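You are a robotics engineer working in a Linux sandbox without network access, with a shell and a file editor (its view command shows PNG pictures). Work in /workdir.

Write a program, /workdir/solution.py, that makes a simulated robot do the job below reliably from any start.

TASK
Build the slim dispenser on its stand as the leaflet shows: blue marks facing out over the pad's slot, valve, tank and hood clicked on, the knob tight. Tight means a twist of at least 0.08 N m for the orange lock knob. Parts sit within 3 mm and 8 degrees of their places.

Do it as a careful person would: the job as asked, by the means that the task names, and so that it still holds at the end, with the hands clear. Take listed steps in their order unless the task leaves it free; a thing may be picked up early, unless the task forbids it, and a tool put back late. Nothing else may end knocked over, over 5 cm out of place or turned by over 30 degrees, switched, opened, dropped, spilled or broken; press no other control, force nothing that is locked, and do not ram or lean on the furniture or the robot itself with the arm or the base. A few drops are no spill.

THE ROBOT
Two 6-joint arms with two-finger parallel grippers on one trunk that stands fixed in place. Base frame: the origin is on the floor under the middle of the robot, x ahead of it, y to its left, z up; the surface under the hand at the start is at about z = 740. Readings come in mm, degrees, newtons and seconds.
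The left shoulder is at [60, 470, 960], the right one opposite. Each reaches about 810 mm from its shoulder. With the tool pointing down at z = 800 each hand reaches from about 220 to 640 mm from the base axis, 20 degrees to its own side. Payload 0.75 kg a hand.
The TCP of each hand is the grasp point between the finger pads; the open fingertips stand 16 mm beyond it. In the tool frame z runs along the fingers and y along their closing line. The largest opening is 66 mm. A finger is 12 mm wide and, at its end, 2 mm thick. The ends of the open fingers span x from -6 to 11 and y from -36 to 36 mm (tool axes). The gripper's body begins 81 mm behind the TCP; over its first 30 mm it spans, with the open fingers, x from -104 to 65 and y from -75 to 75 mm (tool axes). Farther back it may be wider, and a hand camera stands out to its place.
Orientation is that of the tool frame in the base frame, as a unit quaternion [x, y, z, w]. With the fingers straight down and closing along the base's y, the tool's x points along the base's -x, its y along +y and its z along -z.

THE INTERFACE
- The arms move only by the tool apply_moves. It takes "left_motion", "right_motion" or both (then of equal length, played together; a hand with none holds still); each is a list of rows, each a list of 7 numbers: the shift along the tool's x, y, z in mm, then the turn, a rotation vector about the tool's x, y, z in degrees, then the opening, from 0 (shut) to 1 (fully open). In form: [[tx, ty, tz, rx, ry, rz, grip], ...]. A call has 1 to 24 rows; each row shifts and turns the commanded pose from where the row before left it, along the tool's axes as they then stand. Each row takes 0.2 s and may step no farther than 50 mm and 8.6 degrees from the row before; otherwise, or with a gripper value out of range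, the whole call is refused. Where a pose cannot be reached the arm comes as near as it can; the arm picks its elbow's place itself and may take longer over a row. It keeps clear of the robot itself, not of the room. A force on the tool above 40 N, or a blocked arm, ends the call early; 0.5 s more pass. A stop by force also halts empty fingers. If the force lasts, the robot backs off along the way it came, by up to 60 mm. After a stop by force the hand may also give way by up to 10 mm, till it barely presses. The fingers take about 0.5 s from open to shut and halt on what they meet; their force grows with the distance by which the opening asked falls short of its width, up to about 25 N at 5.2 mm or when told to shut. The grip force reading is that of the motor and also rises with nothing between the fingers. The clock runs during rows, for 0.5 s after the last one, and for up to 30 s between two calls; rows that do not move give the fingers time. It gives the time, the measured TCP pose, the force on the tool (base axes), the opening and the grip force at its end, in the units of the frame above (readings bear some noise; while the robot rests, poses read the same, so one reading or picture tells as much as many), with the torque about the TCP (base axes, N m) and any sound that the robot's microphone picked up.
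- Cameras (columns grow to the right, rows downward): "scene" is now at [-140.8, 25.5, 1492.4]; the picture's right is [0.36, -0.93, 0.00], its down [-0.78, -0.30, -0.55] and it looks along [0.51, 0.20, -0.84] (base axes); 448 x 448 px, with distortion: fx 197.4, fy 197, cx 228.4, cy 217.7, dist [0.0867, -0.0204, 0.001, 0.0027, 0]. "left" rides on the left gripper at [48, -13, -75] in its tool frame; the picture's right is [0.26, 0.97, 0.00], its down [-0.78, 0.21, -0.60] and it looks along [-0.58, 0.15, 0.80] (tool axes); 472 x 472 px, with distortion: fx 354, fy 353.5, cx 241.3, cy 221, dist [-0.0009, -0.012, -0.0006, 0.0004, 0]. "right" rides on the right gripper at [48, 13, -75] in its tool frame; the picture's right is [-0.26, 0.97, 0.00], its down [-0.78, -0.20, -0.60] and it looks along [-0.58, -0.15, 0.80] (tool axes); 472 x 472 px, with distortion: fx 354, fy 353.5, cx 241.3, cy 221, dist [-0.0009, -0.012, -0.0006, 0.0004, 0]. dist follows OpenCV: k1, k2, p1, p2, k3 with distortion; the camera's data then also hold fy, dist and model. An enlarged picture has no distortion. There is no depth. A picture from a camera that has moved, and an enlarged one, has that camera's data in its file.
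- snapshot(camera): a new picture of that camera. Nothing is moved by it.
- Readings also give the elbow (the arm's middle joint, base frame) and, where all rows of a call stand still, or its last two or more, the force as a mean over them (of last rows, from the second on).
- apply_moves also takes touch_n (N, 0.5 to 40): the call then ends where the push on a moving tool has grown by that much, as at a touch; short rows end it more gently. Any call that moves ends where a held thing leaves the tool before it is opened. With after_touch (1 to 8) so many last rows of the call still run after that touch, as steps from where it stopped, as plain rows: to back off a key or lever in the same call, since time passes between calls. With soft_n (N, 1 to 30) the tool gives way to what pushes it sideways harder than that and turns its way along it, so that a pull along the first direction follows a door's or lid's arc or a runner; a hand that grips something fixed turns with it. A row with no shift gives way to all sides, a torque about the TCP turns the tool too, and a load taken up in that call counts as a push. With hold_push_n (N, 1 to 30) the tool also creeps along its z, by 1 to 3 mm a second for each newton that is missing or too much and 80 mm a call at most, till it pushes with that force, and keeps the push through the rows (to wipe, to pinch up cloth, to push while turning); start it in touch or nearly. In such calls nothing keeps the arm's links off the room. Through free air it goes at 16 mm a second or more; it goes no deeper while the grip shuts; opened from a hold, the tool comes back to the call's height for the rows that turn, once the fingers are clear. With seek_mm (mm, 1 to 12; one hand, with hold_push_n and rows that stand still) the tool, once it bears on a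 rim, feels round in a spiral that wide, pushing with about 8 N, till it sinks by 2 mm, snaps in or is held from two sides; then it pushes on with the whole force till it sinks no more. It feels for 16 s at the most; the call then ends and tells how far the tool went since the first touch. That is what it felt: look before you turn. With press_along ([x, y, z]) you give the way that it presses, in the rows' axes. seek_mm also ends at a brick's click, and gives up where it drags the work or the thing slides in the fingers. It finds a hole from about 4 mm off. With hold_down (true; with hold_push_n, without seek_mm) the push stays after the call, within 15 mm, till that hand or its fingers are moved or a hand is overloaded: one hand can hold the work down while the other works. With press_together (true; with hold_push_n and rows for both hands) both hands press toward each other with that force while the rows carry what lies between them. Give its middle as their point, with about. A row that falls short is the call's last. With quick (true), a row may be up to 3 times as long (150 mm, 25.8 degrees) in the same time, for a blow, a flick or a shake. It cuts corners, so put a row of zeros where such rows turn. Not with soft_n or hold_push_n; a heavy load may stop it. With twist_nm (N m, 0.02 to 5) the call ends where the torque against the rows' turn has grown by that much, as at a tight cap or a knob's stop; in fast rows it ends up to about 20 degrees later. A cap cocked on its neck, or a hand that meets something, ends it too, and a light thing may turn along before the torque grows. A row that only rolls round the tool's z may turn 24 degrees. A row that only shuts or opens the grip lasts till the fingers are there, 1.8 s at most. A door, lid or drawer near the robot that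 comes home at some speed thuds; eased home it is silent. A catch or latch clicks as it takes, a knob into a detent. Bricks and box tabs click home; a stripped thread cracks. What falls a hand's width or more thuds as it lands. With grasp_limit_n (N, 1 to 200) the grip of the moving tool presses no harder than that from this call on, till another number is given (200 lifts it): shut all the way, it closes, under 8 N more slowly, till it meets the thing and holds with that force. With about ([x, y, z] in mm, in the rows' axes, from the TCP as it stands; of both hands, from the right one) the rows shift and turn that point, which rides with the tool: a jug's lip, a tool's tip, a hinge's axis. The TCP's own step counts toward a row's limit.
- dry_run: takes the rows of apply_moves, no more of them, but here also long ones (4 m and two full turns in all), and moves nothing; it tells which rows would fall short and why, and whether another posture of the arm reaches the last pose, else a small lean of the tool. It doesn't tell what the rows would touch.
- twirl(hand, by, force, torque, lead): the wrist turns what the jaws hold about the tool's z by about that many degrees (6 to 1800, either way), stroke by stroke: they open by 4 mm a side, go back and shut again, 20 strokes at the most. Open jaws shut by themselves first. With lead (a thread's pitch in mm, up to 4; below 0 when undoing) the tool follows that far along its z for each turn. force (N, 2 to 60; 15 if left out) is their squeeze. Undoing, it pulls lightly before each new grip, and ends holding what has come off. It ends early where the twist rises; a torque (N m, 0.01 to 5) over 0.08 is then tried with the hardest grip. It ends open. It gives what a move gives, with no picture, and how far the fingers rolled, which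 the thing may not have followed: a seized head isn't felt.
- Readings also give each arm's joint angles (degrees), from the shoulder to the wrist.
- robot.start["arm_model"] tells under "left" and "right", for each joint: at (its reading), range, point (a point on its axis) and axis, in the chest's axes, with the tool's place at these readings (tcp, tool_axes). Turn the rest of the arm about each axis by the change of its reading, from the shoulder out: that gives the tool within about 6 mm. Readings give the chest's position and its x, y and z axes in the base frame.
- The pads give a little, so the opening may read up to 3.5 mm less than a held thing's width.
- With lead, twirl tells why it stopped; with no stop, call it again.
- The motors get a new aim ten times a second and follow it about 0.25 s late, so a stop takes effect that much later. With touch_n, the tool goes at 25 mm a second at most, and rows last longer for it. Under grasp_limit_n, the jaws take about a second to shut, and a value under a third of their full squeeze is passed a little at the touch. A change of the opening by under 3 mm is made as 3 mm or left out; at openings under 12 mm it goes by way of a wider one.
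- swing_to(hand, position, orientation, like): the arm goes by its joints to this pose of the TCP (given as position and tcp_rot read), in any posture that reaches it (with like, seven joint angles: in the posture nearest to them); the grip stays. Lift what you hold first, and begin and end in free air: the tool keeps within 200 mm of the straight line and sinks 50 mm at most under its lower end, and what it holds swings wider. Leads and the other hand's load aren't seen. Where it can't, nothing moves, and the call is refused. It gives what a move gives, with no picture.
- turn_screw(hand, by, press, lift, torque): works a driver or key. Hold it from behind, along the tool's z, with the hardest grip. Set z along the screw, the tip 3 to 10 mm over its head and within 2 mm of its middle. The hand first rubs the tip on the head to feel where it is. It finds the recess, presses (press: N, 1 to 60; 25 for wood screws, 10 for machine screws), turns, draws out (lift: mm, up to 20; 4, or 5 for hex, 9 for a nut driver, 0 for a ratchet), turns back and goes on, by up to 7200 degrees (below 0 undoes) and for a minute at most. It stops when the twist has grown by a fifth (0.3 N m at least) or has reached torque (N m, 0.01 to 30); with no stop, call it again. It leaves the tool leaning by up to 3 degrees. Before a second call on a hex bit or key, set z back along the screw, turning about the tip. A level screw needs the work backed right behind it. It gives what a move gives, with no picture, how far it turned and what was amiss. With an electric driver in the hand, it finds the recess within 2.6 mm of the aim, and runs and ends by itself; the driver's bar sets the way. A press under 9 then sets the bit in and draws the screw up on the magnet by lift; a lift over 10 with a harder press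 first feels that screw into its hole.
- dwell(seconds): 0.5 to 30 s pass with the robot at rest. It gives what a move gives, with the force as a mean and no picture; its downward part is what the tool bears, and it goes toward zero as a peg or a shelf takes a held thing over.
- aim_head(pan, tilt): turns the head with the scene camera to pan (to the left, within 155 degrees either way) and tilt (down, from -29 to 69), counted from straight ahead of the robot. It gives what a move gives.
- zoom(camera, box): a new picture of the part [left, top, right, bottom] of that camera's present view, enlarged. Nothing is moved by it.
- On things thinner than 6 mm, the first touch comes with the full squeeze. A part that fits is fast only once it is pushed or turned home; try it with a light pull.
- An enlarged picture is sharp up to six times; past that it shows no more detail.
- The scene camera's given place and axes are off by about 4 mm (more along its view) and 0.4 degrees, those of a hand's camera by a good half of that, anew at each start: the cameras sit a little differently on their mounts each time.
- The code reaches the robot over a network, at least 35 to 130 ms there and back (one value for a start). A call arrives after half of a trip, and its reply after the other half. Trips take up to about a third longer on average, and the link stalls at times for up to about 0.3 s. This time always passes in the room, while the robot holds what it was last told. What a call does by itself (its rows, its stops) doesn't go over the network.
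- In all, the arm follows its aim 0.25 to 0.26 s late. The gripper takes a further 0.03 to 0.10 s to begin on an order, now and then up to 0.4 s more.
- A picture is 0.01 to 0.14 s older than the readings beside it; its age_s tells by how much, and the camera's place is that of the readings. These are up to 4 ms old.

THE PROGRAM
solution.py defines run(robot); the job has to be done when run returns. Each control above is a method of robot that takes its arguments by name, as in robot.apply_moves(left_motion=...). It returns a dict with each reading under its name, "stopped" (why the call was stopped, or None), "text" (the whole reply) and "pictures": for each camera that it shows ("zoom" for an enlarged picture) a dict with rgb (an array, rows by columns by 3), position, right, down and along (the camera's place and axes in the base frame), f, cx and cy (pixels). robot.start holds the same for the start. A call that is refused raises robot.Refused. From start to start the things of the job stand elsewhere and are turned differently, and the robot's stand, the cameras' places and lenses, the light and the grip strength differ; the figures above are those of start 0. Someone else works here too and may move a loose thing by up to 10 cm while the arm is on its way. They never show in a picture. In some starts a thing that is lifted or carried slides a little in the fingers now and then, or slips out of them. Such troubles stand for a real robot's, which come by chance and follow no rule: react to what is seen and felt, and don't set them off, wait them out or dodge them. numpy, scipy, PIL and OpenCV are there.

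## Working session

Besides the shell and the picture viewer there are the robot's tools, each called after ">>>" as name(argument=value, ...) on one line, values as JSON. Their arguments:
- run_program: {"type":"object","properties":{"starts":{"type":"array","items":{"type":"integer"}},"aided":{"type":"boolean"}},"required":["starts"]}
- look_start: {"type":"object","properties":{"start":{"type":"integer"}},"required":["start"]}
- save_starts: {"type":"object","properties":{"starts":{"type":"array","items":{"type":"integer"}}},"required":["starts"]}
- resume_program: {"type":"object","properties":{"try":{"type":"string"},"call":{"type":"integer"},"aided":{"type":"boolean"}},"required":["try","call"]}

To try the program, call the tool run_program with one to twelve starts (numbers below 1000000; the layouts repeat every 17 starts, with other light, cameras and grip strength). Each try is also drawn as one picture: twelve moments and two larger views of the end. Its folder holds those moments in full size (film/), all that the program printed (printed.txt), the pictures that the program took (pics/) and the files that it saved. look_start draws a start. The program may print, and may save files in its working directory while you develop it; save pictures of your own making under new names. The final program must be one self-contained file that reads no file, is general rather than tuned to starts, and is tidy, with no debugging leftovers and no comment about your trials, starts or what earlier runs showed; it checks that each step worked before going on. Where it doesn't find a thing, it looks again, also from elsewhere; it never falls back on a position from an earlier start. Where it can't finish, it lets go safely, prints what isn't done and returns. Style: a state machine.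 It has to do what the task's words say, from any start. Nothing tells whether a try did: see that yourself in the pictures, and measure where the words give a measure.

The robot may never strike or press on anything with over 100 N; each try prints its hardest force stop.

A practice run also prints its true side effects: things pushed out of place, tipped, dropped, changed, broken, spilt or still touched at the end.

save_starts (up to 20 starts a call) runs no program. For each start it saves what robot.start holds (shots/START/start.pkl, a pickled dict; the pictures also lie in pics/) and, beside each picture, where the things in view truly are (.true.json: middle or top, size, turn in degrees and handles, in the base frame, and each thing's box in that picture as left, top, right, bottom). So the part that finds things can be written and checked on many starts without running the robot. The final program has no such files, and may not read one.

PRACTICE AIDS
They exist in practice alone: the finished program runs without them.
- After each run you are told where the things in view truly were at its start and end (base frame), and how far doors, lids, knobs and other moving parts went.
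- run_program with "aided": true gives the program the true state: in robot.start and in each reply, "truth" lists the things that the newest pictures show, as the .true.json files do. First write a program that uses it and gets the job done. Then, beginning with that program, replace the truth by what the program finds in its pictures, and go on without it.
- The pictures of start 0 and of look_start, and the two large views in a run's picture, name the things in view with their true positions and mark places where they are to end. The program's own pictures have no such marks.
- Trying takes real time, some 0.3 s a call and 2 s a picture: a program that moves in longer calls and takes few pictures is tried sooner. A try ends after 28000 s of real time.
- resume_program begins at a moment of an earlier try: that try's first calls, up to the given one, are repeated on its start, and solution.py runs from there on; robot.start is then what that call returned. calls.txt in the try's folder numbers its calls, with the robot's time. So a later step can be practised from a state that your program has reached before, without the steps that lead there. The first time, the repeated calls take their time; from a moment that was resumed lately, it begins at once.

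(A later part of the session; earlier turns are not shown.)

```bash
cd /workdir && cat src/i_plan.py src/f_belief.py
```

```text
# --------------------------------------------------------------------------- choosing hands, grips and places

STANDOFF = 80.0                         # how far back from a grip the hand takes its first look
LIFT = 35.0
REGRIP = 4.0                            # the price of putting a part down and taking it anew
HOLDS = dict(                           # the width between the fingers, and from where to where along the part's z
    nozzle=(24, 29, 40), pump=(28, 13, 36), valve=(22, 8, 19), tank=(56, 112, 142), pad=(46, 38, 61),
    strainer=(40.6, 26, 37), hood=(56, 4, 24), knob=(26.6, 0.5, 14))
PASSING = dict(                         # how far above its seat a part clears all that it goes into or over
    nozzle=29, pump=8, valve=8, tank=66, pad=16, strainer=26, hood=20, knob=9)


class Grip:
    """The tool's pose in a part's frame."""

    def __init__(self, T, width, cost=0.0):
        self.pose, self.width, self.cost, self.opening = T, width, cost, min(width + 18, WIDEST)


@lru_cache
def grips(name):
    """The grips on a part, leaving out those that its symmetry repeats. The tank is as broad as the jaws open, so
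    lying flat it is taken by the step under its neck or by the wall at its open end."""
    kind, (width, low, high) = PARTS[name], HOLDS[name]
    found = []
    for lean in np.outer((0, 15, 25, 35, 45, 55, 70, 90, 110, 125, 135, 145, 155, 180), (1, -1)).flat[1:-1]:
        sine, cosine = np.sin(np.radians(lean)), np.cos(np.radians(lean))
        z = (low + high) / 2 - max((high - low) / 2 - 1.3 - 5 * abs(sine), 0) * np.clip(2 * cosine, -1, 1)
        found.append(Grip(leaning((2 * sine, 0, z), 0, lean), width))
        if kind is TANK and abs(lean) <= 70:
            found.append(Grip(leaning((0, -8 * sine, 143 + 5 * abs(sine)), 90, lean), 59, 1.0))
        if kind is TANK and abs(lean) >= 125:
            found += [Grip(leaning((x, 16 * sine, 14 * cosine ** 2 + 2), 90, lean), 3, 1.0) for x in (-31.5, 31.5)]
    if kind.turns == (0,):
        found += [Grip(spin(z=180) @ grip.pose, grip.width, grip.cost) for grip in found]
    return [grip for grip in found if min(
        solid.distance(np.eye(4), apply(grip.pose, gripper_points(grip.opening)[0])).min() for solid in kind.solids) > 0.3]


def alike(kind, T):
    """The poses that look the same as T, as far as they can be gripped."""
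    turns = kind.turns or heading(-T[2]) + np.arange(0, 360, 15 if abs(T[2, 2]) > 0.95 else 180)
    return np.array([T @ spin(z=a) for a in turns])


class Move:
    """A hand takes a part with a grip and brings it to a goal, which is its seat or a place on the table."""

    def __init__(self, cost, part, hand, grip, goal, seats):
        self.cost, self.part, self.hand, self.grip, self.goal, self.seats = cost, part, hand, grip, goal, seats
        self.start = part.pose


class Planner:
    """Finds the cheapest chain of moves that brings a part to its seat, by way of the table where need be.

    Place 0 is where the part is, place 1 its seat and the others lie on the table. Each place has a row for each of
    the poses that look alike there, and `prices` holds what it costs a hand to be at a row with a grip. The prices
    are varied after setbacks, so that another way gets its turn. With `shun`, the first move has to end on the table
    and well away from that point."""

    def __init__(self, world, part, setbacks=0, without=(), shun=None):
        self.world, self.part, self.without, self.shun = world, part, [part, *without], shun
        holder = next((hand for hand in world.hands if hand.held is part), None)
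        self.grips = grips(part.name) + ([Grip(inv(part.local), holder.held_width + 1.5)] if holder else [])
        self.whims = np.random.default_rng(setbacks).random((2, 1, len(self.grips))) * min(0.7 * max(setbacks - 1, 0), 3)
        self.rows, self.places = np.zeros((0, 4, 4)), np.zeros(0, int)
        self.prices, self.checked = np.zeros((2, 0, len(self.grips))), set()
        self.add((part.pose[None] if holder else alike(part.kind, part.pose))[None], LIFT)
        self.add(alike(part.kind, world.stand.pose @ part.kind.seat)[None], PASSING[part.name] + 20)
        if holder:
            self.prices[:, 0] = np.inf
            self.prices[world.hands.index(holder), 0, -1] = 0
            self.checked.add((world.hands.index(holder), 0, len(self.grips) - 1))

    def add(self, poses, lift, crowding=0.0):
        """Adds places, each given as its rows."""
        rows = poses.reshape(-1, 4, 4)
        tools = rows[:, None] @ np.array([grip.pose for grip in self.grips])
        lean = np.degrees(np.arccos(np.clip(-tools[..., 2, 2], -1, 1))) * np.where(tools[..., 2, 0] < 0.01, 1, -1)
        base = (np.minimum(abs(lean - 25), abs(lean + 25) + 20) / 40) ** 2 + [grip.cost for grip in self.grips]
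        base += np.repeat(np.ones(len(poses)) * crowding, poses.shape[1])[:, None]
        usable = (abs(lean) < 75) & (abs(tools[..., 2, 1]) < 0.45)
        usable &= (tools[..., 2, :3] @ BODY_SHAPE.points.T).min(-1) + tools[..., 2, 3] > TABLE + 8
        prices, T = np.full((2, *base.shape), np.inf), tools[usable]
        for i, hand in enumerate(self.world.hands):
            prices[i][usable] = base[usable] + hand.strain(T) + hand.strain(backed(T, STANDOFF)) / 2 + hand.strain(raised(T, lift)) / 2
        first = self.places[-1] + 1 if len(self.places) else 0
        self.places = np.r_[self.places, first + np.repeat(np.arange(len(poses)), poses.shape[1])]
        self.rows, self.prices = np.r_[self.rows, rows], np.concatenate([self.prices, prices + self.whims], 1)

    def add_table(self):
        world, kind = self.world, self.part.kind
        spots = apply(world.stand.pose, list(product(range(-200, 161, 30), range(-300, 401, 35), [2])))
        spots = spots[np.minimum(world.inset(spots), world.spare(spots, self.without)) > 25]
        box = np.array(list(product(*np.linspace(kind.shape.low, kind.shape.high, 3).T)))
        for rest in kind.steady:
            upright = abs(rest[2, 2]) > 0.99
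            span = 360 if not upright else 360 // len(kind.turns) if kind.turns else 1
            turned = np.array([alike(kind, spin(z=yaw) @ rest) for yaw in range(0, span, 15)])
            outline = spots[:, None, None] + np.array([apply(T, box) * (1, 1, 0) for T in turned[:, 0]])
            room = np.minimum(world.inset(outline) + 10, world.spare(outline, self.without)).min(-1)
            poses = np.array([shift(x, y, TABLE) for x, y, _ in spots])[:, None, None] @ turned
            self.add(poses[room > 14], LIFT, (np.maximum(50 - room[room > 14], 0) / 25) ** 2)

    def tightness(self, i, row, k):
        """The price of the room that a hand has at a row, coming and going with its fingers open."""
        hand, grip = self.world.hands[i], self.grips[k]
        T, spares = self.rows[row] @ grip.pose, []
        opening = min(grip.width + 12, WIDEST) if self.places[row] else grip.opening
        for P in [backed(T, back) for back in (0, 10, 30, 55, STANDOFF)] + [raised(T, LIFT)]:
            q = hand.posture(P)
            spares.append(-1 if q is None else self.world.clearance(hand, q, opening, self.without, None, self.world.other(hand).home))
            if spares[-1] < 0:
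                return np.inf
        return 2 * (max(8 - min(spares[1:]), 0) / 8) ** 2

    def chain(self):
        """The cheapest chain at present prices: its cost, and the hand, row and grip at which each move starts and ends."""
        starts = np.searchsorted(self.places, np.arange(self.places[-1] + 1))
        value = np.full(len(starts), np.inf)
        for _ in range(4):
            value[:2] = np.inf, 0
            arriving = self.prices + value[self.places, None]
            leaving = self.prices + arriving.min(1, keepdims=True)
            value = REGRIP + np.minimum.reduceat(leaving.min((0, 2)), starts)
        steps, place, cost = [], 0, None
        while place != 1 and len(steps) < 8:
            ends = arriving
            if place == 0 and self.shun is not None:
                near = (self.places == 1) | (np.linalg.norm(self.rows[:, :2, 3] - self.shun[:2], axis=1) < 140)
                ends = np.where(near[:, None], np.inf, arriving)
            rows = np.nonzero(self.places == place)[0]
            total = self.prices[:, rows] + ends.min(1, keepdims=True)
            i, row, k = np.unravel_index(total.argmin(), total.shape)
            cost = total.min() if cost is None else cost
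            if cost == np.inf:
                break
            steps += [(i, rows[row], k), (i, ends[i, :, k].argmin(), k)]
            place = self.places[steps[-1][1]]
        return cost, steps

    def solved(self):
        """The cheapest chain whose every step has had its room checked."""
        for _ in range(400):
            cost, steps = self.chain()
            unchecked = set(steps) - self.checked
            if not unchecked:
                return cost, steps
            for step in unchecked:
                self.prices[step] += self.tightness(*step)
            self.checked |= unchecked
        return np.inf, []

    def first_move(self):
        cost, steps = self.solved()
        if cost > REGRIP + 2:
            self.add_table()
            cost, steps = self.solved()
        if not steps:
            return None
        (i, start, k), (_, end, _) = steps[:2]
        grip = self.grips[k]
        turned = inv(self.part.pose) @ self.rows[start]
        return Move(cost, self.part, self.world.hands[i], Grip(turned @ grip.pose, grip.width),
                    inv(self.world.stand.pose) @ self.rows[end] @ inv(turned), self.places[end] == 1)


def cheapest(options, surcharge):
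    """The best of the pairs of price and option, once a costly surcharge is added to those that could still win."""
    best = np.inf, None
    for cost, option in sorted(options, key=lambda pair: pair[0]):
        if cost >= best[0] - 0.1:
            break
        best = min(best, (cost + surcharge(option), option), key=lambda pair: pair[0])
    return best


def vantage(world, hand, points, across=np.zeros(3), without=(), leans=(30, 45, 58), distances=(170, 230, 300, 380)):
    """A pose from which the hand's camera sees the points, as far as can be at right angles to `across`."""
    centre, mount = points.mean(0), hand.camera.local
    sight = unit(mount[:3, 2] - 0.33 * mount[:3, 1])
    blockers = [(thing.shape, thing.pose) for thing in world.known(without)] + world.other(hand).blockers(False)
    options = []
    for azimuth in heading(centre - hand.chain.shoulder) + np.arange(-90, 91, 15):
        for lean in leans:
            for distance in distances:
                T = leaning((0, 0, 0), azimuth, lean)
                way = T[:3, :3] @ sight
                T[:3, 3] = centre - way * distance - T[:3, :3] @ mount[:3, 3]
                options.append((hand.strain(T) + distance / 200 + 2 * (way @ across) ** 2 + way[2] ** 2, T))

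    def surcharge(T):
        if world.clearance(hand, hand.posture(T), WIDEST) < 20:
            return np.inf
        return 8 * blocked(apply(T, mount[:3, 3]), points, blockers).mean()

    return cheapest(options, surcharge)[1]


def widest_arc(world, part, point, opening):
    """The hand that can circle farthest round an upright with its fingertips at a point on it, and its poses on the
    way, clockwise and relative to that point. The less the tool leans, the truer it runs."""
    options = []
    for hand, lean in product(world.hands, (0, 15, 25, 35, 45)):
        def easy(T):
            T = pose(point) @ T
            return (hand.strain(T) < 2.5 and hand.posture(backed(T, 45)) is not None
                    and world.clearance(hand, hand.posture(raised(T, 10)), opening, [part], None, world.other(hand).home) > 2)

        ahead = heading(point - hand.chain.shoulder)
        left, right = (list(takewhile(easy, (leaning((0, 0, 0), ahead + side * a, lean) for a in range(0, 91, 5)))) for side in (1, -1))
        if left:
            options.append((5 * len(left + right) - 1.5 * lean, hand, left[:0:-1] + right))
    if not options:
        raise Setback('no hand can get at the top of the %s' % part.name)
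    return max(options, key=lambda option: option[0])[1:]


# --------------------------------------------------------------------------- what is known, and how well

def lever(arm):
    """Carries a shift and turn over to a point that lies `arm` away."""
    M = np.eye(6)
    M[:3, 3:] = np.radians(np.cross(arm, np.eye(3)))
    return M


def spread(mm, degrees):
    return np.diag(np.r_[np.ones(3) * mm, np.ones(3) * degrees] ** 2)


class Belief:
    """One Kalman filter over the errors of all frames: cameras, joints, tools and things."""

    def __init__(self):
        self.frames, self.cover = [], np.zeros((0, 0))

    def enrol(self, frame, cover):
        self.frames.append(frame)
        self.cover = np.pad(self.cover, (0, 6))
        self.cover[-6:, -6:] = cover
        return slice(len(self.cover) - 6, len(self.cover))

    def slopes(self, frame, pivot):
        """How a frame shifts and turns at the pivot with each of the errors."""
        J = np.zeros((6, len(self.cover)))
        while isinstance(frame, Frame):
            J[:, frame.slot] = frame.slopes(pivot)
            frame = frame.parent
        return J

    def between(self, frame, other, pivot):
        J = self.slopes(frame, pivot) - self.slopes(other, pivot)
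        return J, J @ self.cover @ J.T

    def absorb(self, frame, view, shape, fit):
        """Takes in a fit of the shape that belongs to the frame."""
        middle = apply(fit.pose, shape.middle)
        ray, depth = unit(middle - view.eye), np.linalg.norm(middle - view.eye)
        floor = spread(0.15, np.degrees(0.15 / shape.radius))
        floor[:3, :3] += np.outer(ray, ray) * (0.12 * depth / shape.radius) ** 2
        damping = np.linalg.inv(np.eye(6) + fit.weight @ floor)
        weight, pull = damping @ fit.weight, damping @ fit.pull
        J, cover = self.between(frame, view.frame, middle)
        gain = self.cover @ J.T @ np.linalg.inv(np.eye(6) + weight @ cover)
        seen, done = inv(view.camera) @ fit.pose, np.zeros(len(self.cover))
        for _ in range(3):
            step = gain @ (weight @ (change(shape, frame.pose, view.camera @ seen) + J @ done) + pull) - done
            for each in self.frames:
                each.correct(step[each.slot])
            done += step
        self.cover -= gain @ weight @ J @ self.cover
        self.cover = (self.cover + self.cover.T) / 2


class Frame:
    """A pose relative to a parent (None: the base frame) whose error the belief tracks, in its own axes."""

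    def __init__(self, belief, local, parent, cover):
        self.belief, self.local, self.parent = belief, local, parent
        self.slot = belief.enrol(self, cover)

    @property
    def pose(self):
        return self.local if self.parent is None else self.parent.pose @ self.local

    def slopes(self, pivot):
        T = self.pose
        return lever(pivot - T[:3, 3]) @ np.kron(np.eye(2), T[:3, :3])

    def correct(self, step):
        self.local = self.local @ pose(step[:3], turn(step[3:]))

    def loosen(self, cover, pivot):
        """Adds doubt, given in the base frame's axes about the pivot."""
        own = np.linalg.inv(self.slopes(pivot))
        self.belief.cover[self.slot, self.slot] += own @ cover @ own.T

    def fade(self, share):
        self.belief.cover[self.slot] *= share
        self.belief.cover[:, self.slot] *= share

    def hang_on(self, parent):
        """Makes the frame go along with another parent from now on."""
        T, belief = self.pose, self.belief
        rows = np.linalg.solve(self.slopes(T[:3, 3]), belief.between(self, parent, T[:3, 3])[0])
        belief.cover[self.slot] = rows @ belief.cover
        belief.cover[:, self.slot] = belief.cover @ rows.T
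        self.parent, self.local = parent, T if parent is None else inv(parent.pose) @ T


class Joints(Frame):
    """The tool as the joint readings place it, once each joint's own offset is added."""

    def __init__(self, belief, arm):
        super().__init__(belief, None, None, np.diag([1.0, 1.0, 1.5, 2.5, 2.5, 2.5]) ** 2)
        self.arm, self.offsets, self.known = arm, np.zeros(6), (None, None)

    @property
    def pose(self):
        q = self.arm.q + self.offsets
        if not np.array_equal(q, self.known[0]):
            self.known = q, self.arm.chain.tool(q)
        return self.known[1]

    def slopes(self, pivot):
        return lever(pivot - self.pose[:3, 3]) @ self.arm.chain.jacobian(self.arm.q + self.offsets)

    def correct(self, step):
        self.offsets = self.offsets + step


class Thing(Frame):
    def __init__(self, belief, name, kind):
        super().__init__(belief, np.eye(4), None, np.zeros((6, 6)))
        self.name, self.kind, self.shape, self.found = name, kind, kind.shape, False

    @property
    def middle(self):
        return apply(self.pose, self.shape.middle)

    @property
    def corners(self):
        low, high = self.shape.low, self.shape.high
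        return apply(self.pose, [(x, y, z) for x in (low[0], high[0]) for y in (low[1], high[1]) for z in (low[2], high[2])])

    def put(self, T, cover, parent=None):
        """Forgets what was known and starts anew from this pose."""
        self.parent, self.local, self.found = parent, T if parent is None else inv(parent.pose) @ T, True
        self.fade(0.0)
        self.loosen(cover, self.middle)
```

```bash
cd /workdir && cat hook.py mk.sh x7.py st.sh off.py ed.py vs.py
```

```text
# ---- development hook
import time as _time, os as _os, traceback as _tb
from PIL import Image as _Image
np.set_printoptions(suppress=True, precision=1, linewidth=200)
_LOG = open('log.txt', 'w'); _N = [0]; _B = [None]; _SH = []; _SB = []
def log(*a):
    print(*a, file=_LOG, flush=True)
def _rel(th):
    w = _B[0].world
    if th.name not in PARTS or not w.stand.found: return ''
    E = inv(w.stand.pose @ th.kind.seat) @ th.pose
    s = f' seat{E[:3,3]} {turn_of(E)}' if np.linalg.norm(E[:3, 3]) < 100 else f' at{th.middle}'
    if isinstance(th.parent, Frame) and any(th.parent is h.tool for h in w.hands) and _B[0].move:
        G = th.local @ _B[0].move.grip.pose
        s += f' inhand{apply(G, TIP) - TIP} {turn_of(G)}'
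    return s
_match = World.match
def _m(self, view, frame, shape, blockers, doubt):
    T0 = frame.pose; fit = _match(self, view, frame, shape, blockers, doubt)
    view.items = getattr(view, 'items', []) + [(shape, fit.pose, blockers, fit.likeness)]
    view.note = f'{getattr(frame, "name", "fingers")} s={fit.likeness:.2f} p={fit.paint:.2f} v={fit.share_seen:.2f} d={change(shape, T0, fit.pose)}'
    if not hasattr(frame, 'name'): log('     ', view.note)
    return fit
World.match = _m
_obs = World.observe
def _o(self, view, th):
    view.note = th.name; r = _obs(self, view, th); log('     ', getattr(view, 'n', ''), r, view.note, _rel(th)); return r
World.observe = _o
def _flush():
    while _SH:
        view = _SH.pop(0); sc = 1.0 if view.size[0] < 600 else 0.7
        im = cv2.resize(np.clip(255 * (view.rgb / 255.) ** 0.75, 0, 255).astype(np.uint8), None, fx=sc, fy=sc)
        for uv, score in getattr(view, 'dots', []):
            for u, v in (uv + .5) * sc - .5: cv2.circle(im, (int(u * 16), int(v * 16)), 9, (0, 255, 0) if score > SEEN else (255, 0, 255), -1, cv2.LINE_AA, 4)
        if view.who != 'scene': im = np.ascontiguousarray(im[::-1, ::-1])
        cv2.putText(im, f'{view.n} {view.who[0]} {view.state}', (4, 16), 0, .55, (255, 255, 0), 1, cv2.LINE_AA)
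        _Image.fromarray(im).save(f'v{view.n:03d}.jpg', quality=88)
_m2 = World.match
def _m3(self, view, frame, shape, blockers, doubt):
    fit = _m2(self, view, frame, shape, blockers, doubt)
    view.dots = getattr(view, 'dots', []) + [(Trace(view, shape, fit.pose, blockers, 5.0).uv, fit.likeness)]
    return fit
World.match = _m3
_adopt = World.adopt
def _ad(self, view, thing, fit, *a):
    if fit: view.dots = getattr(view, 'dots', []) + [(Trace(view, thing.shape, fit.pose, (), 5.0).uv, merit(fit) - FOUND + SEEN)]
    r = _adopt(self, view, thing, fit, *a); log('      seek', thing.name, r, fit and (round(merit(fit), 2), apply(fit.pose, thing.shape.middle), fit.pose[:3, 2])); return r
World.adopt = _ad
def _tag(view, who):
    _flush(); _N[0] += 1; view.n, view.who, view.state = _N[0], who, _B[0].now; _SH.append(view); return view
_view = Lens.view
Lens.view = lambda self, *a, **k: _tag(_view(self, *a, **k), self.name)
_pano = World.panorama
World.panorama = lambda self, *a, **k: _tag(_pano(self, *a, **k), 'scene')
_call = Link.call; _C = [0]
def _c(self, control, **k):
    r = _call(self, control, **k); _C[0] += 1
    side = 'left' if 'left_motion' in k else 'right' if 'right_motion' in k else None
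    if side:
        arm = next(h.arm for h in _B[0].world.hands if h.side == side)
        snd = [l for l in r['text'].split('\n') if l.startswith(('sound', 'heard')) or 'click' in l or 'thud' in l or 'crack' in l]
        log(f"  t{r['t']:.0f} {side[0]}{len(k[side + '_motion'])} at{arm.read[:3,3]} lag{twist_between(arm.read, arm.aim)} F{arm.force} w{arm.width}", f'M{arm.reading("moment")[2]:.2f}' if _B[0].now in ('run_down', 'tighten') else '', {a: b for a, b in k.items() if 'motion' not in a} or '', r['stopped'] or '', *snd)
    return r
Link.call = _c
def _wrap(name):
    f = getattr(Builder, name)
    def g(self):
        self.now = name; m = self.move; self.__dict__.pop('wake', None)
        if name not in ('wake', 'grasp', 'lift', 'click', 'release') and not (name == 'run_down' and len(self.heights) % 4): _save(self, name)
        log(name.upper(), *((m.part.name, m.hand.side, m.grip.width, round(angle((m.start @ m.grip.pose)[:3,2], -UP)), round(m.cost, 1), 'seat' if m.seats else f'aside{m.goal[:3,3]}') if m and name in ('approach', 'align', 'set_down') else (self.part.name, np.array(self.offset()), self.link.snaps, self.link.pops) if name in ('run_down', 'press', 'verify', 'release', 'insert', 'click') else (np.array(self.offset()), self.drag, np.round(self.twists[-1:], 2).tolist()) if name == 'tighten' else ()), f'cpu{_time.process_time():.0f} #{_CALLS[0]}')
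        try: return f(self)
        except (Setback, self.refusal) as e: log('SETBACK', e); _SB.append(f'{name}:{str(e)[:60]}'); raise
    g.__name__ = name
    setattr(Builder, name, g)
for _n in [n for n in 'wake survey scout plan approach grasp lift carry align insert click wind run_down tighten set_down release verify press recover'.split() if hasattr(Builder, n)]: _wrap(_n)
import pickle as _pk
_REC = []; _Z = [0]
_zoom = Link.zoom
_TR = {}
def _truth(r):
    for l in r['text'].split('\n'):
        if l.startswith('heard'): log('   ZOOM', l)
    t = r.get('truth') or []
    t = t.get('things', []) if isinstance(t, dict) else t
    out = ''
    for th in t:
        for key in ('body', 'hood', 'knob', 'valve'):
            if key in th['name'] and 'centre' in th:
                v = (*map(int, th['centre']), th.get('tilt'))
                if _TR.get(key) != v: _TR[key] = v; out += f' {key}{v}'
    if out: log('   TRUE', out)
def _z(self, camera, box):
    _Z[0] += 1; r = self.robot.zoom(camera=camera, box=[int(round(v)) for v in box]); _truth(r); return r['pictures']['zoom']
Link.zoom = _z
_m4 = World.match
def _m5(self, view, frame, shape, blockers, doubt):
    fit = _m4(self, view, frame, shape, blockers, doubt)
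    if getattr(view, 'who', 'scene') != 'scene' and hasattr(frame, 'name'):
        names = {id(t.shape): n for n, t in self.things.items()}; names[id(BODY_SHAPE)] = 'BODY'; names[id(LIMB_SHAPE)] = 'LIMB'
        names.update({id(finger_shape(h.width)): h.width for h in self.hands})
        _REC.append(dict(z=_Z[0] - 1, n=view.n, name=frame.name, camera=view.camera, T=fit.pose, like=fit.likeness, seen=fit.share_seen, state=view.state, blockers=[(names[id(s)], T) for s, T in blockers]))
    return fit
World.match = _m5
def main(b): b.run()

class _Stop(BaseException): pass
def until(b, name, part):
    f = getattr(Builder, name)
    def g(self):
        if self.todo[0] == part and (name != 'release' or self.move.seats): raise _Stop
        return f(self)
    setattr(Builder, name, g)
    try: b.run()
    except _Stop: pass
    setattr(Builder, name, f)
_cm = World.check_mark
def _cm2(self, view, th, bl):
    T = th.pose; _cm(self, view, th, bl)
    if gap(T, th.pose)[1] > 90: log('      FLIPPED', th.name)
World.check_mark = _cm2

# ---- checkpoints for resume_program
_CALLS = [0]
class _Counting:
    def __init__(self, robot): self._r = robot
    def __getattr__(self, n):
        v = getattr(self._r, n)
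        if n in ('start', 'Refused') or not callable(v): return v
        def f(*a, **k):
            _CALLS[0] += 1; return v(*a, **k)
        return f
def _shared():
    d = {'K' + n: k for n, k in dict(FIXTURES, **PARTS, neighbour=NEIGHBOUR).items()}
    d.update({'S' + n[1:]: k.shape for n, k in list(d.items())})
    d.update({'C' + n: c for n, c in globals().items() if isinstance(c, type)})
    return d
def _save(b, state):
    ids = {id(v): k for k, v in _shared().items()}
    ids[id(b.world.link.robot)] = 'robot'; ids[id(b.refusal)] = 'refusal'; ids[id(b.link.reading)] = 'reading'
    class P(_pk.Pickler):
        def persistent_id(self, o): return ids.get(id(o))
        def reducer_override(self, o):
            if 'C' + type(o).__name__ in ids.values() and not isinstance(o, (type, BaseException)):
                return object.__new__, (type(o),), {k: v for k, v in o.__dict__.items() if k not in ('solved', 'trouble')}
            return NotImplemented
    _os.makedirs('ck', exist_ok=True)
    with open(f'ck/{_CALLS[0]:04d}_{state}_{b.todo[0] if b.todo else ""}.pkl', 'wb') as f: P(f).dump(b)
    _pk.dump({k: v for k, v in b.link.reading.items() if k != 'pictures'}, open(f.name.replace('ck/', 'ck/r'), 'wb'))
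def load(robot, run, call):
    import glob
    name = sorted(glob.glob(f'/workdir/runs/{run}*/ck/{call:04d}_*'), key=_os.path.getmtime)[-1]
    d = dict(_shared(), robot=robot, refusal=robot.Refused, reading=None)
    class U(_pk.Unpickler):
        def persistent_load(self, k): return d[k]
    b = U(open(name, 'rb')).load(); b.trouble = None; _CALLS[0] = call
    b.link.reading = robot.start if 'left_position' in robot.start else robot.dwell(seconds=0.5)
    for h in b.world.hands: h.arm.solved = (None, None)
    return b, name.split('/')[-1][5:].rsplit('_', 1)[0]
RESUME = None
def run(robot):
    robot = _Counting(robot)
    if RESUME:
        b, state = load(robot, *RESUME); _B[0] = b; log('RESUMED', state)
        b.wake = getattr(b, state)
    else:
        b = _B[0] = Builder(robot)
    b.now = ''
    try: main(b)
    except Exception as e: log(_tb.format_exc()); print('EXC', repr(e)[:200])
    print('snaps', b.link.snaps, 'pops', b.link.pops, 'unheard', b.unheard, 'twists', np.round(b.twists, 2).tolist()[-6:], 'strokes', len(b.heights), len(b.twists))
    if _SB: print('SETBACKS', *_SB, sep=' | ')
    _flush(); _pk.dump(_REC, open('fits.pkl', 'wb'))
def tru(b, keys=('body','hood','knob')):
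    t = b.link.reading.get('truth') or []
    t = t.get('things', []) if isinstance(t, dict) else t
    return ' '.join(f"{k}:{th['centre'][0]:.0f},{th['centre'][1]:.0f},{th['centre'][2]:.0f}/{th['yaw']:.0f}/{th['tilt']}" for k in keys for th in t if k in th['name'])
#!/bin/bash
# mk.sh [extra files]: builds solution.py with the development hook
cat src/*.py hook.py "$@" > solution.py && python -m py_compile solution.py
RESUME=('037_start9',284)
#!/bin/bash
# st.sh run: the sequence of states in one line
for r in runs/$1*; do echo -n "$r: "; grep "^\(APPROACH\|ALIGN\|SET_DOWN\|SETBACK\|SCOUT\|RECOVER\|Trace\)\|FLIPPED" $r/log.txt | sed 's/ cpu.*//; s/aside.*/aside/; s/APPROACH/A/; s/ALIGN [a-z]*/=>/; s/SET_DOWN [a-z]*/v/; s/left/L/; s/right/R/; s/ seat//' | cut -c1-70 | tr '\n' ';'; echo; done
"""offline access to checkpoints: b = ck('037_start4', call)"""
import os,glob,sys
_src=''.join(open(f).read() for f in sorted(glob.glob('/workdir/src/*.py')))+open('/workdir/hook.py').read().replace("open('log.txt', 'w')","sys.stdout")
exec(compile(_src,'all','exec'))
class _R:
    Refused=RuntimeError
def ck(run, call):
    name=sorted(glob.glob(f'/workdir/runs/{run}*/ck/{call:04d}_*'),key=os.path.getmtime)[-1]
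    r=_R(); r.start=_pk.load(open(name.replace('/ck/','/ck/r'),'rb')) if os.path.exists(name.replace('/ck/','/ck/r')) else None
    d=dict(_shared(),robot=r,refusal=r.Refused,reading=None)
    class U(_pk.Unpickler):
        def persistent_load(self,k): return d[k]
    b=U(open(name,'rb')).load(); _B[0]=b; b.link.reading=r.start
    for h in b.world.hands: h.arm.solved=(b.link.reading, h.home) if r.start is None else (None,None)
    return b
def sub(path, old, new):
    path='/workdir/'+(path if '.' in path else __import__('glob').glob('/workdir/src/'+path+'*')[0][9:])
    s=open(path).read(); assert s.count(old)==1,(path,old[:60],s.count(old)); open(path,'w').write(s.replace(old,new))
def cut(path, start, end, new):
    """replaces from start up to (not including) end"""
    path='/workdir/'+(path if '.' in path else __import__('glob').glob('/workdir/src/'+path+'*')[0][9:])
    s=open(path).read(); assert s.count(start)==1,(path,start,s.count(start)); i=s.index(start); j=s.index(end,i+1) if end else len(s); open(path,'w').write(s[:i]+new+s[j:])
"""vs.py [run] n n n-m ... : sheet of overlay pictures"""
import sys,glob,numpy as np
from PIL import Image
a=sys.argv[1:]; run=sorted(glob.glob('runs/*'))[-1]; cols=4; size=None
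if not a[0].replace('-','').isdigit() or a[0].startswith('0'): run=sorted(glob.glob('runs/'+a.pop(0)+'*'))[-1]
ns=[]
for x in a:
    if x.startswith('c'): cols=int(x[1:])
    elif x.startswith('s'): size=int(x[1:])
    else: ns+=list(range(int(x.split('-')[0]),int(x.split('-')[-1])+1))
ims=[Image.open(f'{run}/v{n:03d}.jpg') for n in ns]
size=size or (400 if len(ims)>4 else 472 if len(ims)>1 else max(ims[0].size))
for i in ims: i.thumbnail((size,size))
cols=min(cols,len(ims)); h=max(i.size[1] for i in ims); W=Image.new('RGB',(size*cols,h*((len(ims)+cols-1)//cols)))
for k,i in enumerate(ims): W.paste(i,(k%cols*size,k//cols*h))
W.save('/tmp/a.png')
```

```bash
cd /workdir && ls runs | tail -8 && ./st.sh 038 && grep -n "^[A-Z]" runs/038*/log.txt | cut -c1-150 | sed -n 1,70p
```

```text
032_start9
033_start9
034_start9
035_start9
036_start9
037_start4
037_start9
038_start9
runs/038_start9: A pad R 46 45 1.8;=> R 46.3 45 1.5;A strainer R 40.6 45 0.6;=> R 40.5 46 0.4;=> R 40.5 46 0.4;SETBACK the strainer does not show in the fingers;RECOVER;=> R 40.5 47 0.4;SETBACK the strainer does not show in the fingers;RECOVER;=> R 40.5 46 0.4;SETBACK the strainer does not show in the fingers;RECOVER;=> R 40.5 45 0.4;SETBACK the strainer does not show in the fingers;RECOVER;=> R 40.5 45 0.5;SETBACK the strainer does not show in the fingers;RECOVER;=> R 40.5 45 0.4;SETBACK the strainer does not show in the fingers;RECOVER;=> R 40.5 46 0.3;SETBACK the strainer is not on its;RECOVER;A strainer R 40.6 8 2.1;SETBACK the strainer is not where it was;RECOVER;A strainer R 40.6 33 3.4;=> R 40.1 33 1.1;SETBACK the strainer does not show in the fingers;RECOVER;=> R 40.1 41 1.2;SETBACK the strainer does not show in the fingers;RECOVER;v R 40.1 42 4.9 aside;
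1:RESUMED press
2:PRESS tank [0.1 1.7 0.9] 1 0 cpu0 #284
22:VERIFY tank [0.6 1.3 1. ] 2 0 cpu2 #300
26:SURVEY cpu2 #301
32:PLAN cpu3 #308
33:APPROACH pad right 46 45 1.8 seat cpu3 #308
39:GRASP cpu3 #311
49:LIFT cpu4 #320
52:CARRY cpu4 #322
59:ALIGN pad right 46.3 45 1.5 seat cpu5 #326
87:INSERT pad [ 0.4 19.3  1.1] 2 0 cpu8 #337
107:RELEASE pad [0.2 0.3 1.1] 2 0 cpu9 #352
110:VERIFY pad [0.2 0.3 1.1] 2 0 cpu9 #354
117:SURVEY cpu10 #356
124:PLAN cpu11 #365
125:APPROACH strainer right 40.6 45 0.6 seat cpu11 #365
130:GRASP cpu11 #368
140:LIFT cpu12 #377
143:CARRY cpu12 #379
150:ALIGN strainer right 40.5 46 0.4 seat cpu13 #383
182:INSERT strainer [ 1.7 34.6  1.1] 2 0 cpu15 #398
198:INSERT strainer [1.  9.2 3.2] 2 1 cpu16 #408
210:INSERT strainer [2.1 2.8 3.1] 2 1 cpu16 #414
223:ALIGN strainer right 40.5 46 0.4 seat cpu17 #421
256:INSERT strainer [ 0.2 30.3  1.4] 2 1 cpu19 #432
273:SETBACK the strainer does not show in the fingers
274:RECOVER cpu19 #448
276:LIFT cpu19 #449
279:CARRY cpu19 #451
286:ALIGN strainer right 40.5 47 0.4 seat cpu20 #455
321:INSERT strainer [ 1.3 27.2  0.9] 2 1 cpu22 #471
338:SETBACK the strainer does not show in the fingers
339:RECOVER cpu22 #487
341:LIFT cpu23 #488
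344:CARRY cpu23 #490
351:ALIGN strainer right 40.5 46 0.4 seat cpu23 #494
379:INSERT strainer [ 0.1 31.1  0.5] 2 1 cpu26 #505
394:SETBACK the strainer does not show in the fingers
395:RECOVER cpu26 #519
397:LIFT cpu26 #520
400:CARRY cpu26 #522
407:ALIGN strainer right 40.5 45 0.4 seat cpu27 #526
447:INSERT strainer [ 0.4 29.5  1. ] 2 1 cpu30 #543
461:SETBACK the strainer does not show in the fingers
462:RECOVER cpu30 #556
464:LIFT cpu30 #557
467:CARRY cpu30 #559
474:ALIGN strainer right 40.5 45 0.5 seat cpu31 #563
502:INSERT strainer [ 0.6 29.1  1.3] 2 1 cpu33 #574
518:SETBACK the strainer does not show in the fingers
519:RECOVER cpu33 #589
521:LIFT cpu33 #590
524:CARRY cpu33 #592
531:ALIGN strainer right 40.5 45 0.4 seat cpu34 #596
571:INSERT strainer [ 0.3 31.6  1.5] 2 1 cpu37 #613
586:SETBACK the strainer does not show in the fingers
587:RECOVER cpu37 #627
589:LIFT cpu37 #628
592:CARRY cpu37 #630
599:ALIGN strainer right 40.5 46 0.3 seat cpu38 #634
631:INSERT strainer [ 0.2 28.   0.6] 2 1 cpu41 #647
647:INSERT strainer [ 4.7 12.5  2.2] 2 1 cpu42 #656
659:RELEASE strainer [  3.8 -13.4   3.4] 2 1 cpu42 #663
662:VERIFY strainer [  3.8 -13.4   3.4] 2 1 cpu42 #665
669:SETBACK the strainer is not on its seat
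670:RECOVER cpu43 #667
671:SURVEY cpu43 #667
677:PLAN cpu44 #675
678:APPROACH strainer right 40.6 8 2.1 seat cpu44 #675
684:GRASP cpu44 #678
```

```bash
cd /workdir && sed -n 170,236p runs/038*/log.txt | cut -c1-200
```

```text
      40 None stand 
  t460 r1 at[455.9  49.6 982. ] lag[-1.3  2.4  1.6  0.5 -0.2  0.5] F[-1.5 -5.1 -1.1] w38.8   
      41 True tank s=0.70 p=1.00 v=0.58 d=[-0.1 -0.4 -0.4 -0.5 -0.2  0. ]  seat[-0.2  0.5  0. ] [ 0.3  0.2 -0.6]
      41 True strainer s=0.65 p=0.98 v=0.76 d=[ 0.3 -0.3  0.3  1.1 -0.3 -0.2]  seat[ 0.7  1.3 33.8] [ 0.6  0.3 71.3] inhand[-0.1 -0.2  0.1] [-2.2 -0.2 -1.8]
      41 None stand 
      42 True strainer s=0.69 p=1.00 v=0.99 d=[-0.4 -0.1  0.  -0.3  0.2  0.4]  seat[ 0.7  1.3 33.8] [ 0.6  0.3 71.5] inhand[-0.  -0.1  0.1] [-2.3 -0.2 -2. ]
      42 True tank s=0.69 p=0.97 v=0.22 d=[ 0.7 -0.3  0.3  0.1  0.2  0.2]  seat[-0.2  0.5  0. ] [ 0.3  0.2 -0.6]
      42 None stand 
  t462 r1 at[455.2  49.6 981.5] lag[-1.3  1.2  7.1  0.8 -0.4  0.5] F[-1.1 -3.  -0.5] w38.8   
  t462 r1 at[454.8  49.4 981.1] lag[ 5.6 -3.3 11.2  1.3 -0.6 -0. ] F[-1.3 -2.1 -1.8] w38.8   
  t463 r1 at[457.5  48.1 982.9] lag[ 4.2 -3.  10.2  1.3 -0.6 -0. ] F[-2.6 -2.9 -1.3] w38.8   
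  t464 r1 at[457.8  47.5 983. ] lag[-2.5  1.1 10.1  1.3 -0.5  0.2] F[-1.  -1.3 -0.8] w38.8   
INSERT strainer [ 1.7 34.6  1.1] 2 0 cpu15 #398
  t465 r2 at[454.8  49.5 980.3] lag[-2.7 -2.   7.   1.  -0.3  0.4] F[2.1 4.6 0.7] w38.8   
  t466 r2 at[455.1  48.7 973.8] lag[ 3.4 -6.6 11.3  1.2 -0.5 -0.2] F[2.7 5.9 0.6] w38.8   
  t467 r1 at[456.   48.8 973.9] lag[ 3.5 -7.1  8.3  0.9 -0.4 -0.2] F[1.4 3.  0.6] w38.8   
  t467 r1 at[456.2  48.1 972.2] lag[ 2.9 -6.8  9.9  1.  -0.4 -0.3] F[2.5 3.4 0.3] w38.8   
  t468 r1 at[456.5  48.3 972.4] lag[ 2.6 -7.1  7.4  1.  -0.4 -0.4] F[2.3 4.1 0.3] w38.8   
  t470 r4 at[454.5  45.4 957. ] lag[ 0.2 -0.5  0.5  0.3  0.2  0.6] F[-3.2 -4.3 -0.5] w38.8    heard: pop
   TRUE  body(469, 39, 854, 1)
      43 True strainer s=0.74 p=0.98 v=0.70 d=[ 0.6  0.5 -0.3 -0.1 -0.  -0.8]  seat[-1.9 -3.6  8.5] [ 0.3  2.6 71.1] inhand[-0.4  0.1  0.7] [-2.  -0.2 -1.8]
      44 True tank s=0.79 p=0.94 v=0.49 d=[-1.  -1.3  1.3  0.2 -0.7  0.3]  seat[-0.8  0.   0.9] [ 0.4 -0.  -0.6]
      44 True strainer s=0.60 p=0.95 v=0.49 d=[-0.3  0.2 -0.5 -0.9 -0.4  1. ]  seat[-2.  -3.6  8. ] [-0.2  2.8 71.5] inhand[-0.3  0.2  0.7] [-2.  -0.2 -2.4]
      44 None stand 
      45 True tank s=0.70 p=1.00 v=0.40 d=[ 0.6 -0.4 -0.1  0.5 -0.5 -0.4]  seat[-0.7 -0.1  0.9] [ 0.5 -0.1 -0.6]
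      45 True strainer s=0.73 p=0.95 v=0.70 d=[-0.2 -0.2  0.1  0.1  0.3 -0.1]  seat[-2.2 -3.1  8.2] [-0.1  3.2 71.8] inhand[-0.2  0.1  0.6] [-2.2 -0.2 -2.3]
      45 None stand 
  t472 r4 at[454.9  46.6 958.9] lag[ 1.  -1.3  9.   1.1 -0.5 -0. ] F[ 0.2 -0.5 -0.5] w38.8   
INSERT strainer [1.  9.2 3.2] 2 1 cpu16 #408
  t473 r2 at[455.4  47.7 957. ] lag[-0.6 -3.4  3.2  0.2 -0.2  0. ] F[1.1 2.8 0.8] w38.8   
  t474 r4 at[453.9  47.1 951.6] lag[-0.5 -3.1 -9.3 -0.7  0.8 -0.1] F[ 0.  -0.8  4.4] w38.8   
   TRUE  body(469, 40, 853, 1)
      46 True strainer s=0.77 p=0.95 v=0.67 d=[ 0.3  0.1 -0.1  0.2  0.1 -0.1]  seat[-2.8 -0.6  2.8] [ 1.2  2.8 71.5] inhand[-0.4  0.1  0.8] [-2.2 -0.2 -2.1]
      47 True tank s=0.75 p=1.00 v=0.43 d=[ 0.1  0.  -0.1 -0.4 -0.3  0.2]  seat[-0.7 -0.1  0.7] [ 0.4 -0.2 -0.6]
      47 True strainer s=0.71 p=0.93 v=0.44 d=[-0.3 -0.1 -0.  -0.5  0.   0.4]  seat[-3.1 -0.7  2.8] [ 0.9  3.  71.7] inhand[-0.3  0.2  0.6] [-2.2 -0.1 -2.3]
      47 None stand 
      48 True tank s=0.63 p=0.50 v=0.36 d=[ 0.4  0.4 -0.1 -0.2 -0.1 -0.1]  seat[-0.6  0.1  0.8] [ 0.3 -0.2 -0.6]
      48 True strainer s=0.78 p=1.00 v=0.67 d=[ 0.1 -0.  -0.   0.2  0.  -0.3]  seat[-3.  -0.9  2.8] [ 1.   3.  71.6] inhand[-0.4  0.1  0.8] [-2.1 -0.1 -2.2]
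      48 None stand 
  t476 r4 at[453.8  47.7 952.4] lag[ 1.5 -0.7 10.2  1.1 -0.3  0. ] F[-0.5 -1.4 -0.9] w38.8   
INSERT strainer [2.1 2.8 3.1] 2 1 cpu16 #414
  t477 r1 at[454.9  49.1 953.8] lag[-2.3 -1.6  0.4  0.4 -0.   0.1] F[1.4 2.3 0.5] w38.8   
  t479 r4 at[454.7  48.6 951.8] lag[ -1.8  -3.3 -12.7  -0.8   1.2  -0.1] F[-1.2 -4.   6.4] w38.8   
   TRUE  body(469, 40, 853, 0)
      49 True strainer s=0.78 p=0.93 v=0.67 d=[ 0.1  0.1  0.   0.2  0.  -1.6]  seat[-2.   1.4  3. ] [ 1.9  2.3 70.2] inhand[-0.4  0.1  0.8] [-1.5 -0.2 -1.3]
      50 True tank s=0.75 p=1.00 v=0.44 d=[ 0.5  0.2 -0.1 -0.4  0.2  0.9]  seat[-0.7  0.1  0.6] [ 0.2  0.  -0.4]
      50 True strainer s=0.75 p=0.96 v=0.47 d=[ 0.   0.1 -0.1 -0.5 -0.1  1.1]  seat[-1.9  1.4  2.9] [ 1.6  2.4 70.8] inhand[-0.4  0.1  0.9] [-1.7 -0.2 -1.9]
      50 None stand 
      51 True tank s=0.70 p=0.67 v=0.37 d=[ 0.3  0.5 -0.  -0.3  0.1  0.6]  seat[-0.5  0.2  0.7] [ 0.1  0.  -0.2]
      51 True strainer s=0.79 p=0.95 v=0.67 d=[-0.1 -0.   0.   0.2  0.1 -0.2]  seat[-1.9  1.2  2.9] [ 1.7  2.3 70.7] inhand[-0.5  0.1  1. ] [-1.8 -0.2 -1.8]
      51 None stand 
  t481 r4 at[455.5  48.6 954.1] lag[ 0.6 -0.1  8.7  1.1 -0.5  0.4] F[-2.4 -3.5 -0.7] w38.8   
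  t483 r7 at[456.1  50.6 982.7] lag[ 4.3 -3.6 18.8  1.8 -1.1  0.2] F[-0.6 -1.3 -2.8] w38.8   
ALIGN strainer right 40.5 46 0.4 seat cpu17 #421
   TRUE  body(469, 49, 863, 3)
      52 False tank s=0.17 p=1.00 v=0.55 d=[-0.2 -0.1 -0.  -0.2 -0.4  0.2]  seat[-0.5  0.2  0.7] [ 0.1  0.  -0.2]
      52 False strainer s=0.55 p=0.97 v=0.79 d=[ 0.4 -0.5  0.5 -0.1 -0.  -0. ]  seat[-1.7  3.7 33.5] [ 1.7  3.3 70.8] inhand[-0.5  0.1  1. ] [-1.8 -0.2 -1.8]
      52 None stand 
   TRUE  body(471, 49, 862, 2)
      53 False tank s=0.21 p=1.00 v=0.55 d=[ 0.1 -0.2  0.6  0.5  0.1 -0.1]  seat[-0.5  0.2  0.7] [ 0.1  0.  -0.2]
      53 True strainer s=0.70 p=0.86 v=0.81 d=[-0.3  5.   2.9  2.7 -0.1 -0.4]  seat[-2.   9.3 36.4] [ 3.8  1.7 70.6] inhand[-0.5  0.1  1. ] [-1.7 -0.2 -1.7]
      53 None stand 
      54 True strainer s=0.73 p=1.00 v=0.96 d=[ 0.4  0.2 -0.1  0.3  0.  -0.5]  seat[-2.   9.3 36.4] [ 3.9  1.7 70.2] inhand[-0.6  0.1  1.1] [-1.5 -0.3 -1.4]
      54 None tank s=0.18 p=1.00 v=0.27 d=[ 0.3  0.4  0.2  0.  -0.1  0.1]  seat[-0.5  0.2  0.7] [ 0.1  0.  -0.2]
      54 None stand 
  t485 r3 at[455.7  45.7 985.2] lag[-2.9 -2.  13.2  1.  -0.6  0.6] F[3.7 5.3 0.3] w38.8   
   TRUE  valve(519, 61, 759, 91) body(524, 172, 775, 90) hood(426, 177, 757, 0)
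```

```bash
cd /workdir && cat hs.py; python hs.py 033 037 038 2>&1 | head -30
```

```text
import sys,glob,pickle,numpy as np,collections
R=collections.defaultdict(list)
for p in sys.argv[1:]:
  for run in glob.glob('runs/'+p+'*'):
    try: rec=pickle.load(open(run+'/fits.pkl','rb'))
    except Exception: continue
    for r in rec: R[r['name']].append(r['like'])
bins=[0,.3,.4,.45,.5,.55,.6,.65,.7,.75,.8,1]
print(' '*9,*[f'{b:4}' for b in bins[:-1]])
for n,v in R.items(): print(f'{n:9}',*[f'{c:4}' for c in np.histogram(v,bins)[0]])
             0  0.3  0.4 0.45  0.5 0.55  0.6 0.65  0.7 0.75  0.8
tank        84    5    8    1    1    5   29   10    8   25   38
stand        0    2    0    1    2    0    1    5   18   35   41
hood         0    0    1    1    3    2    5   20    8   15   20
knob         0    0    0    0    0    0    0    0    2    2   31
nozzle       0    1    0    2    3    3    3   24   19   12   12
rack         0    0    0    0    1    0    1    0    0    0    6
holder       0    0    0    0    0    0    0    0    0    0    3
pad          0    0    1    3    2    0    0    0   10    7   20
pump         0    0    0    0    1    0    3   20   28   16    0
valve        0    0    0    0    0    1    2    9    1    8   23
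strainer     2    0    0    0    9   13   15   32   50   14   20
```

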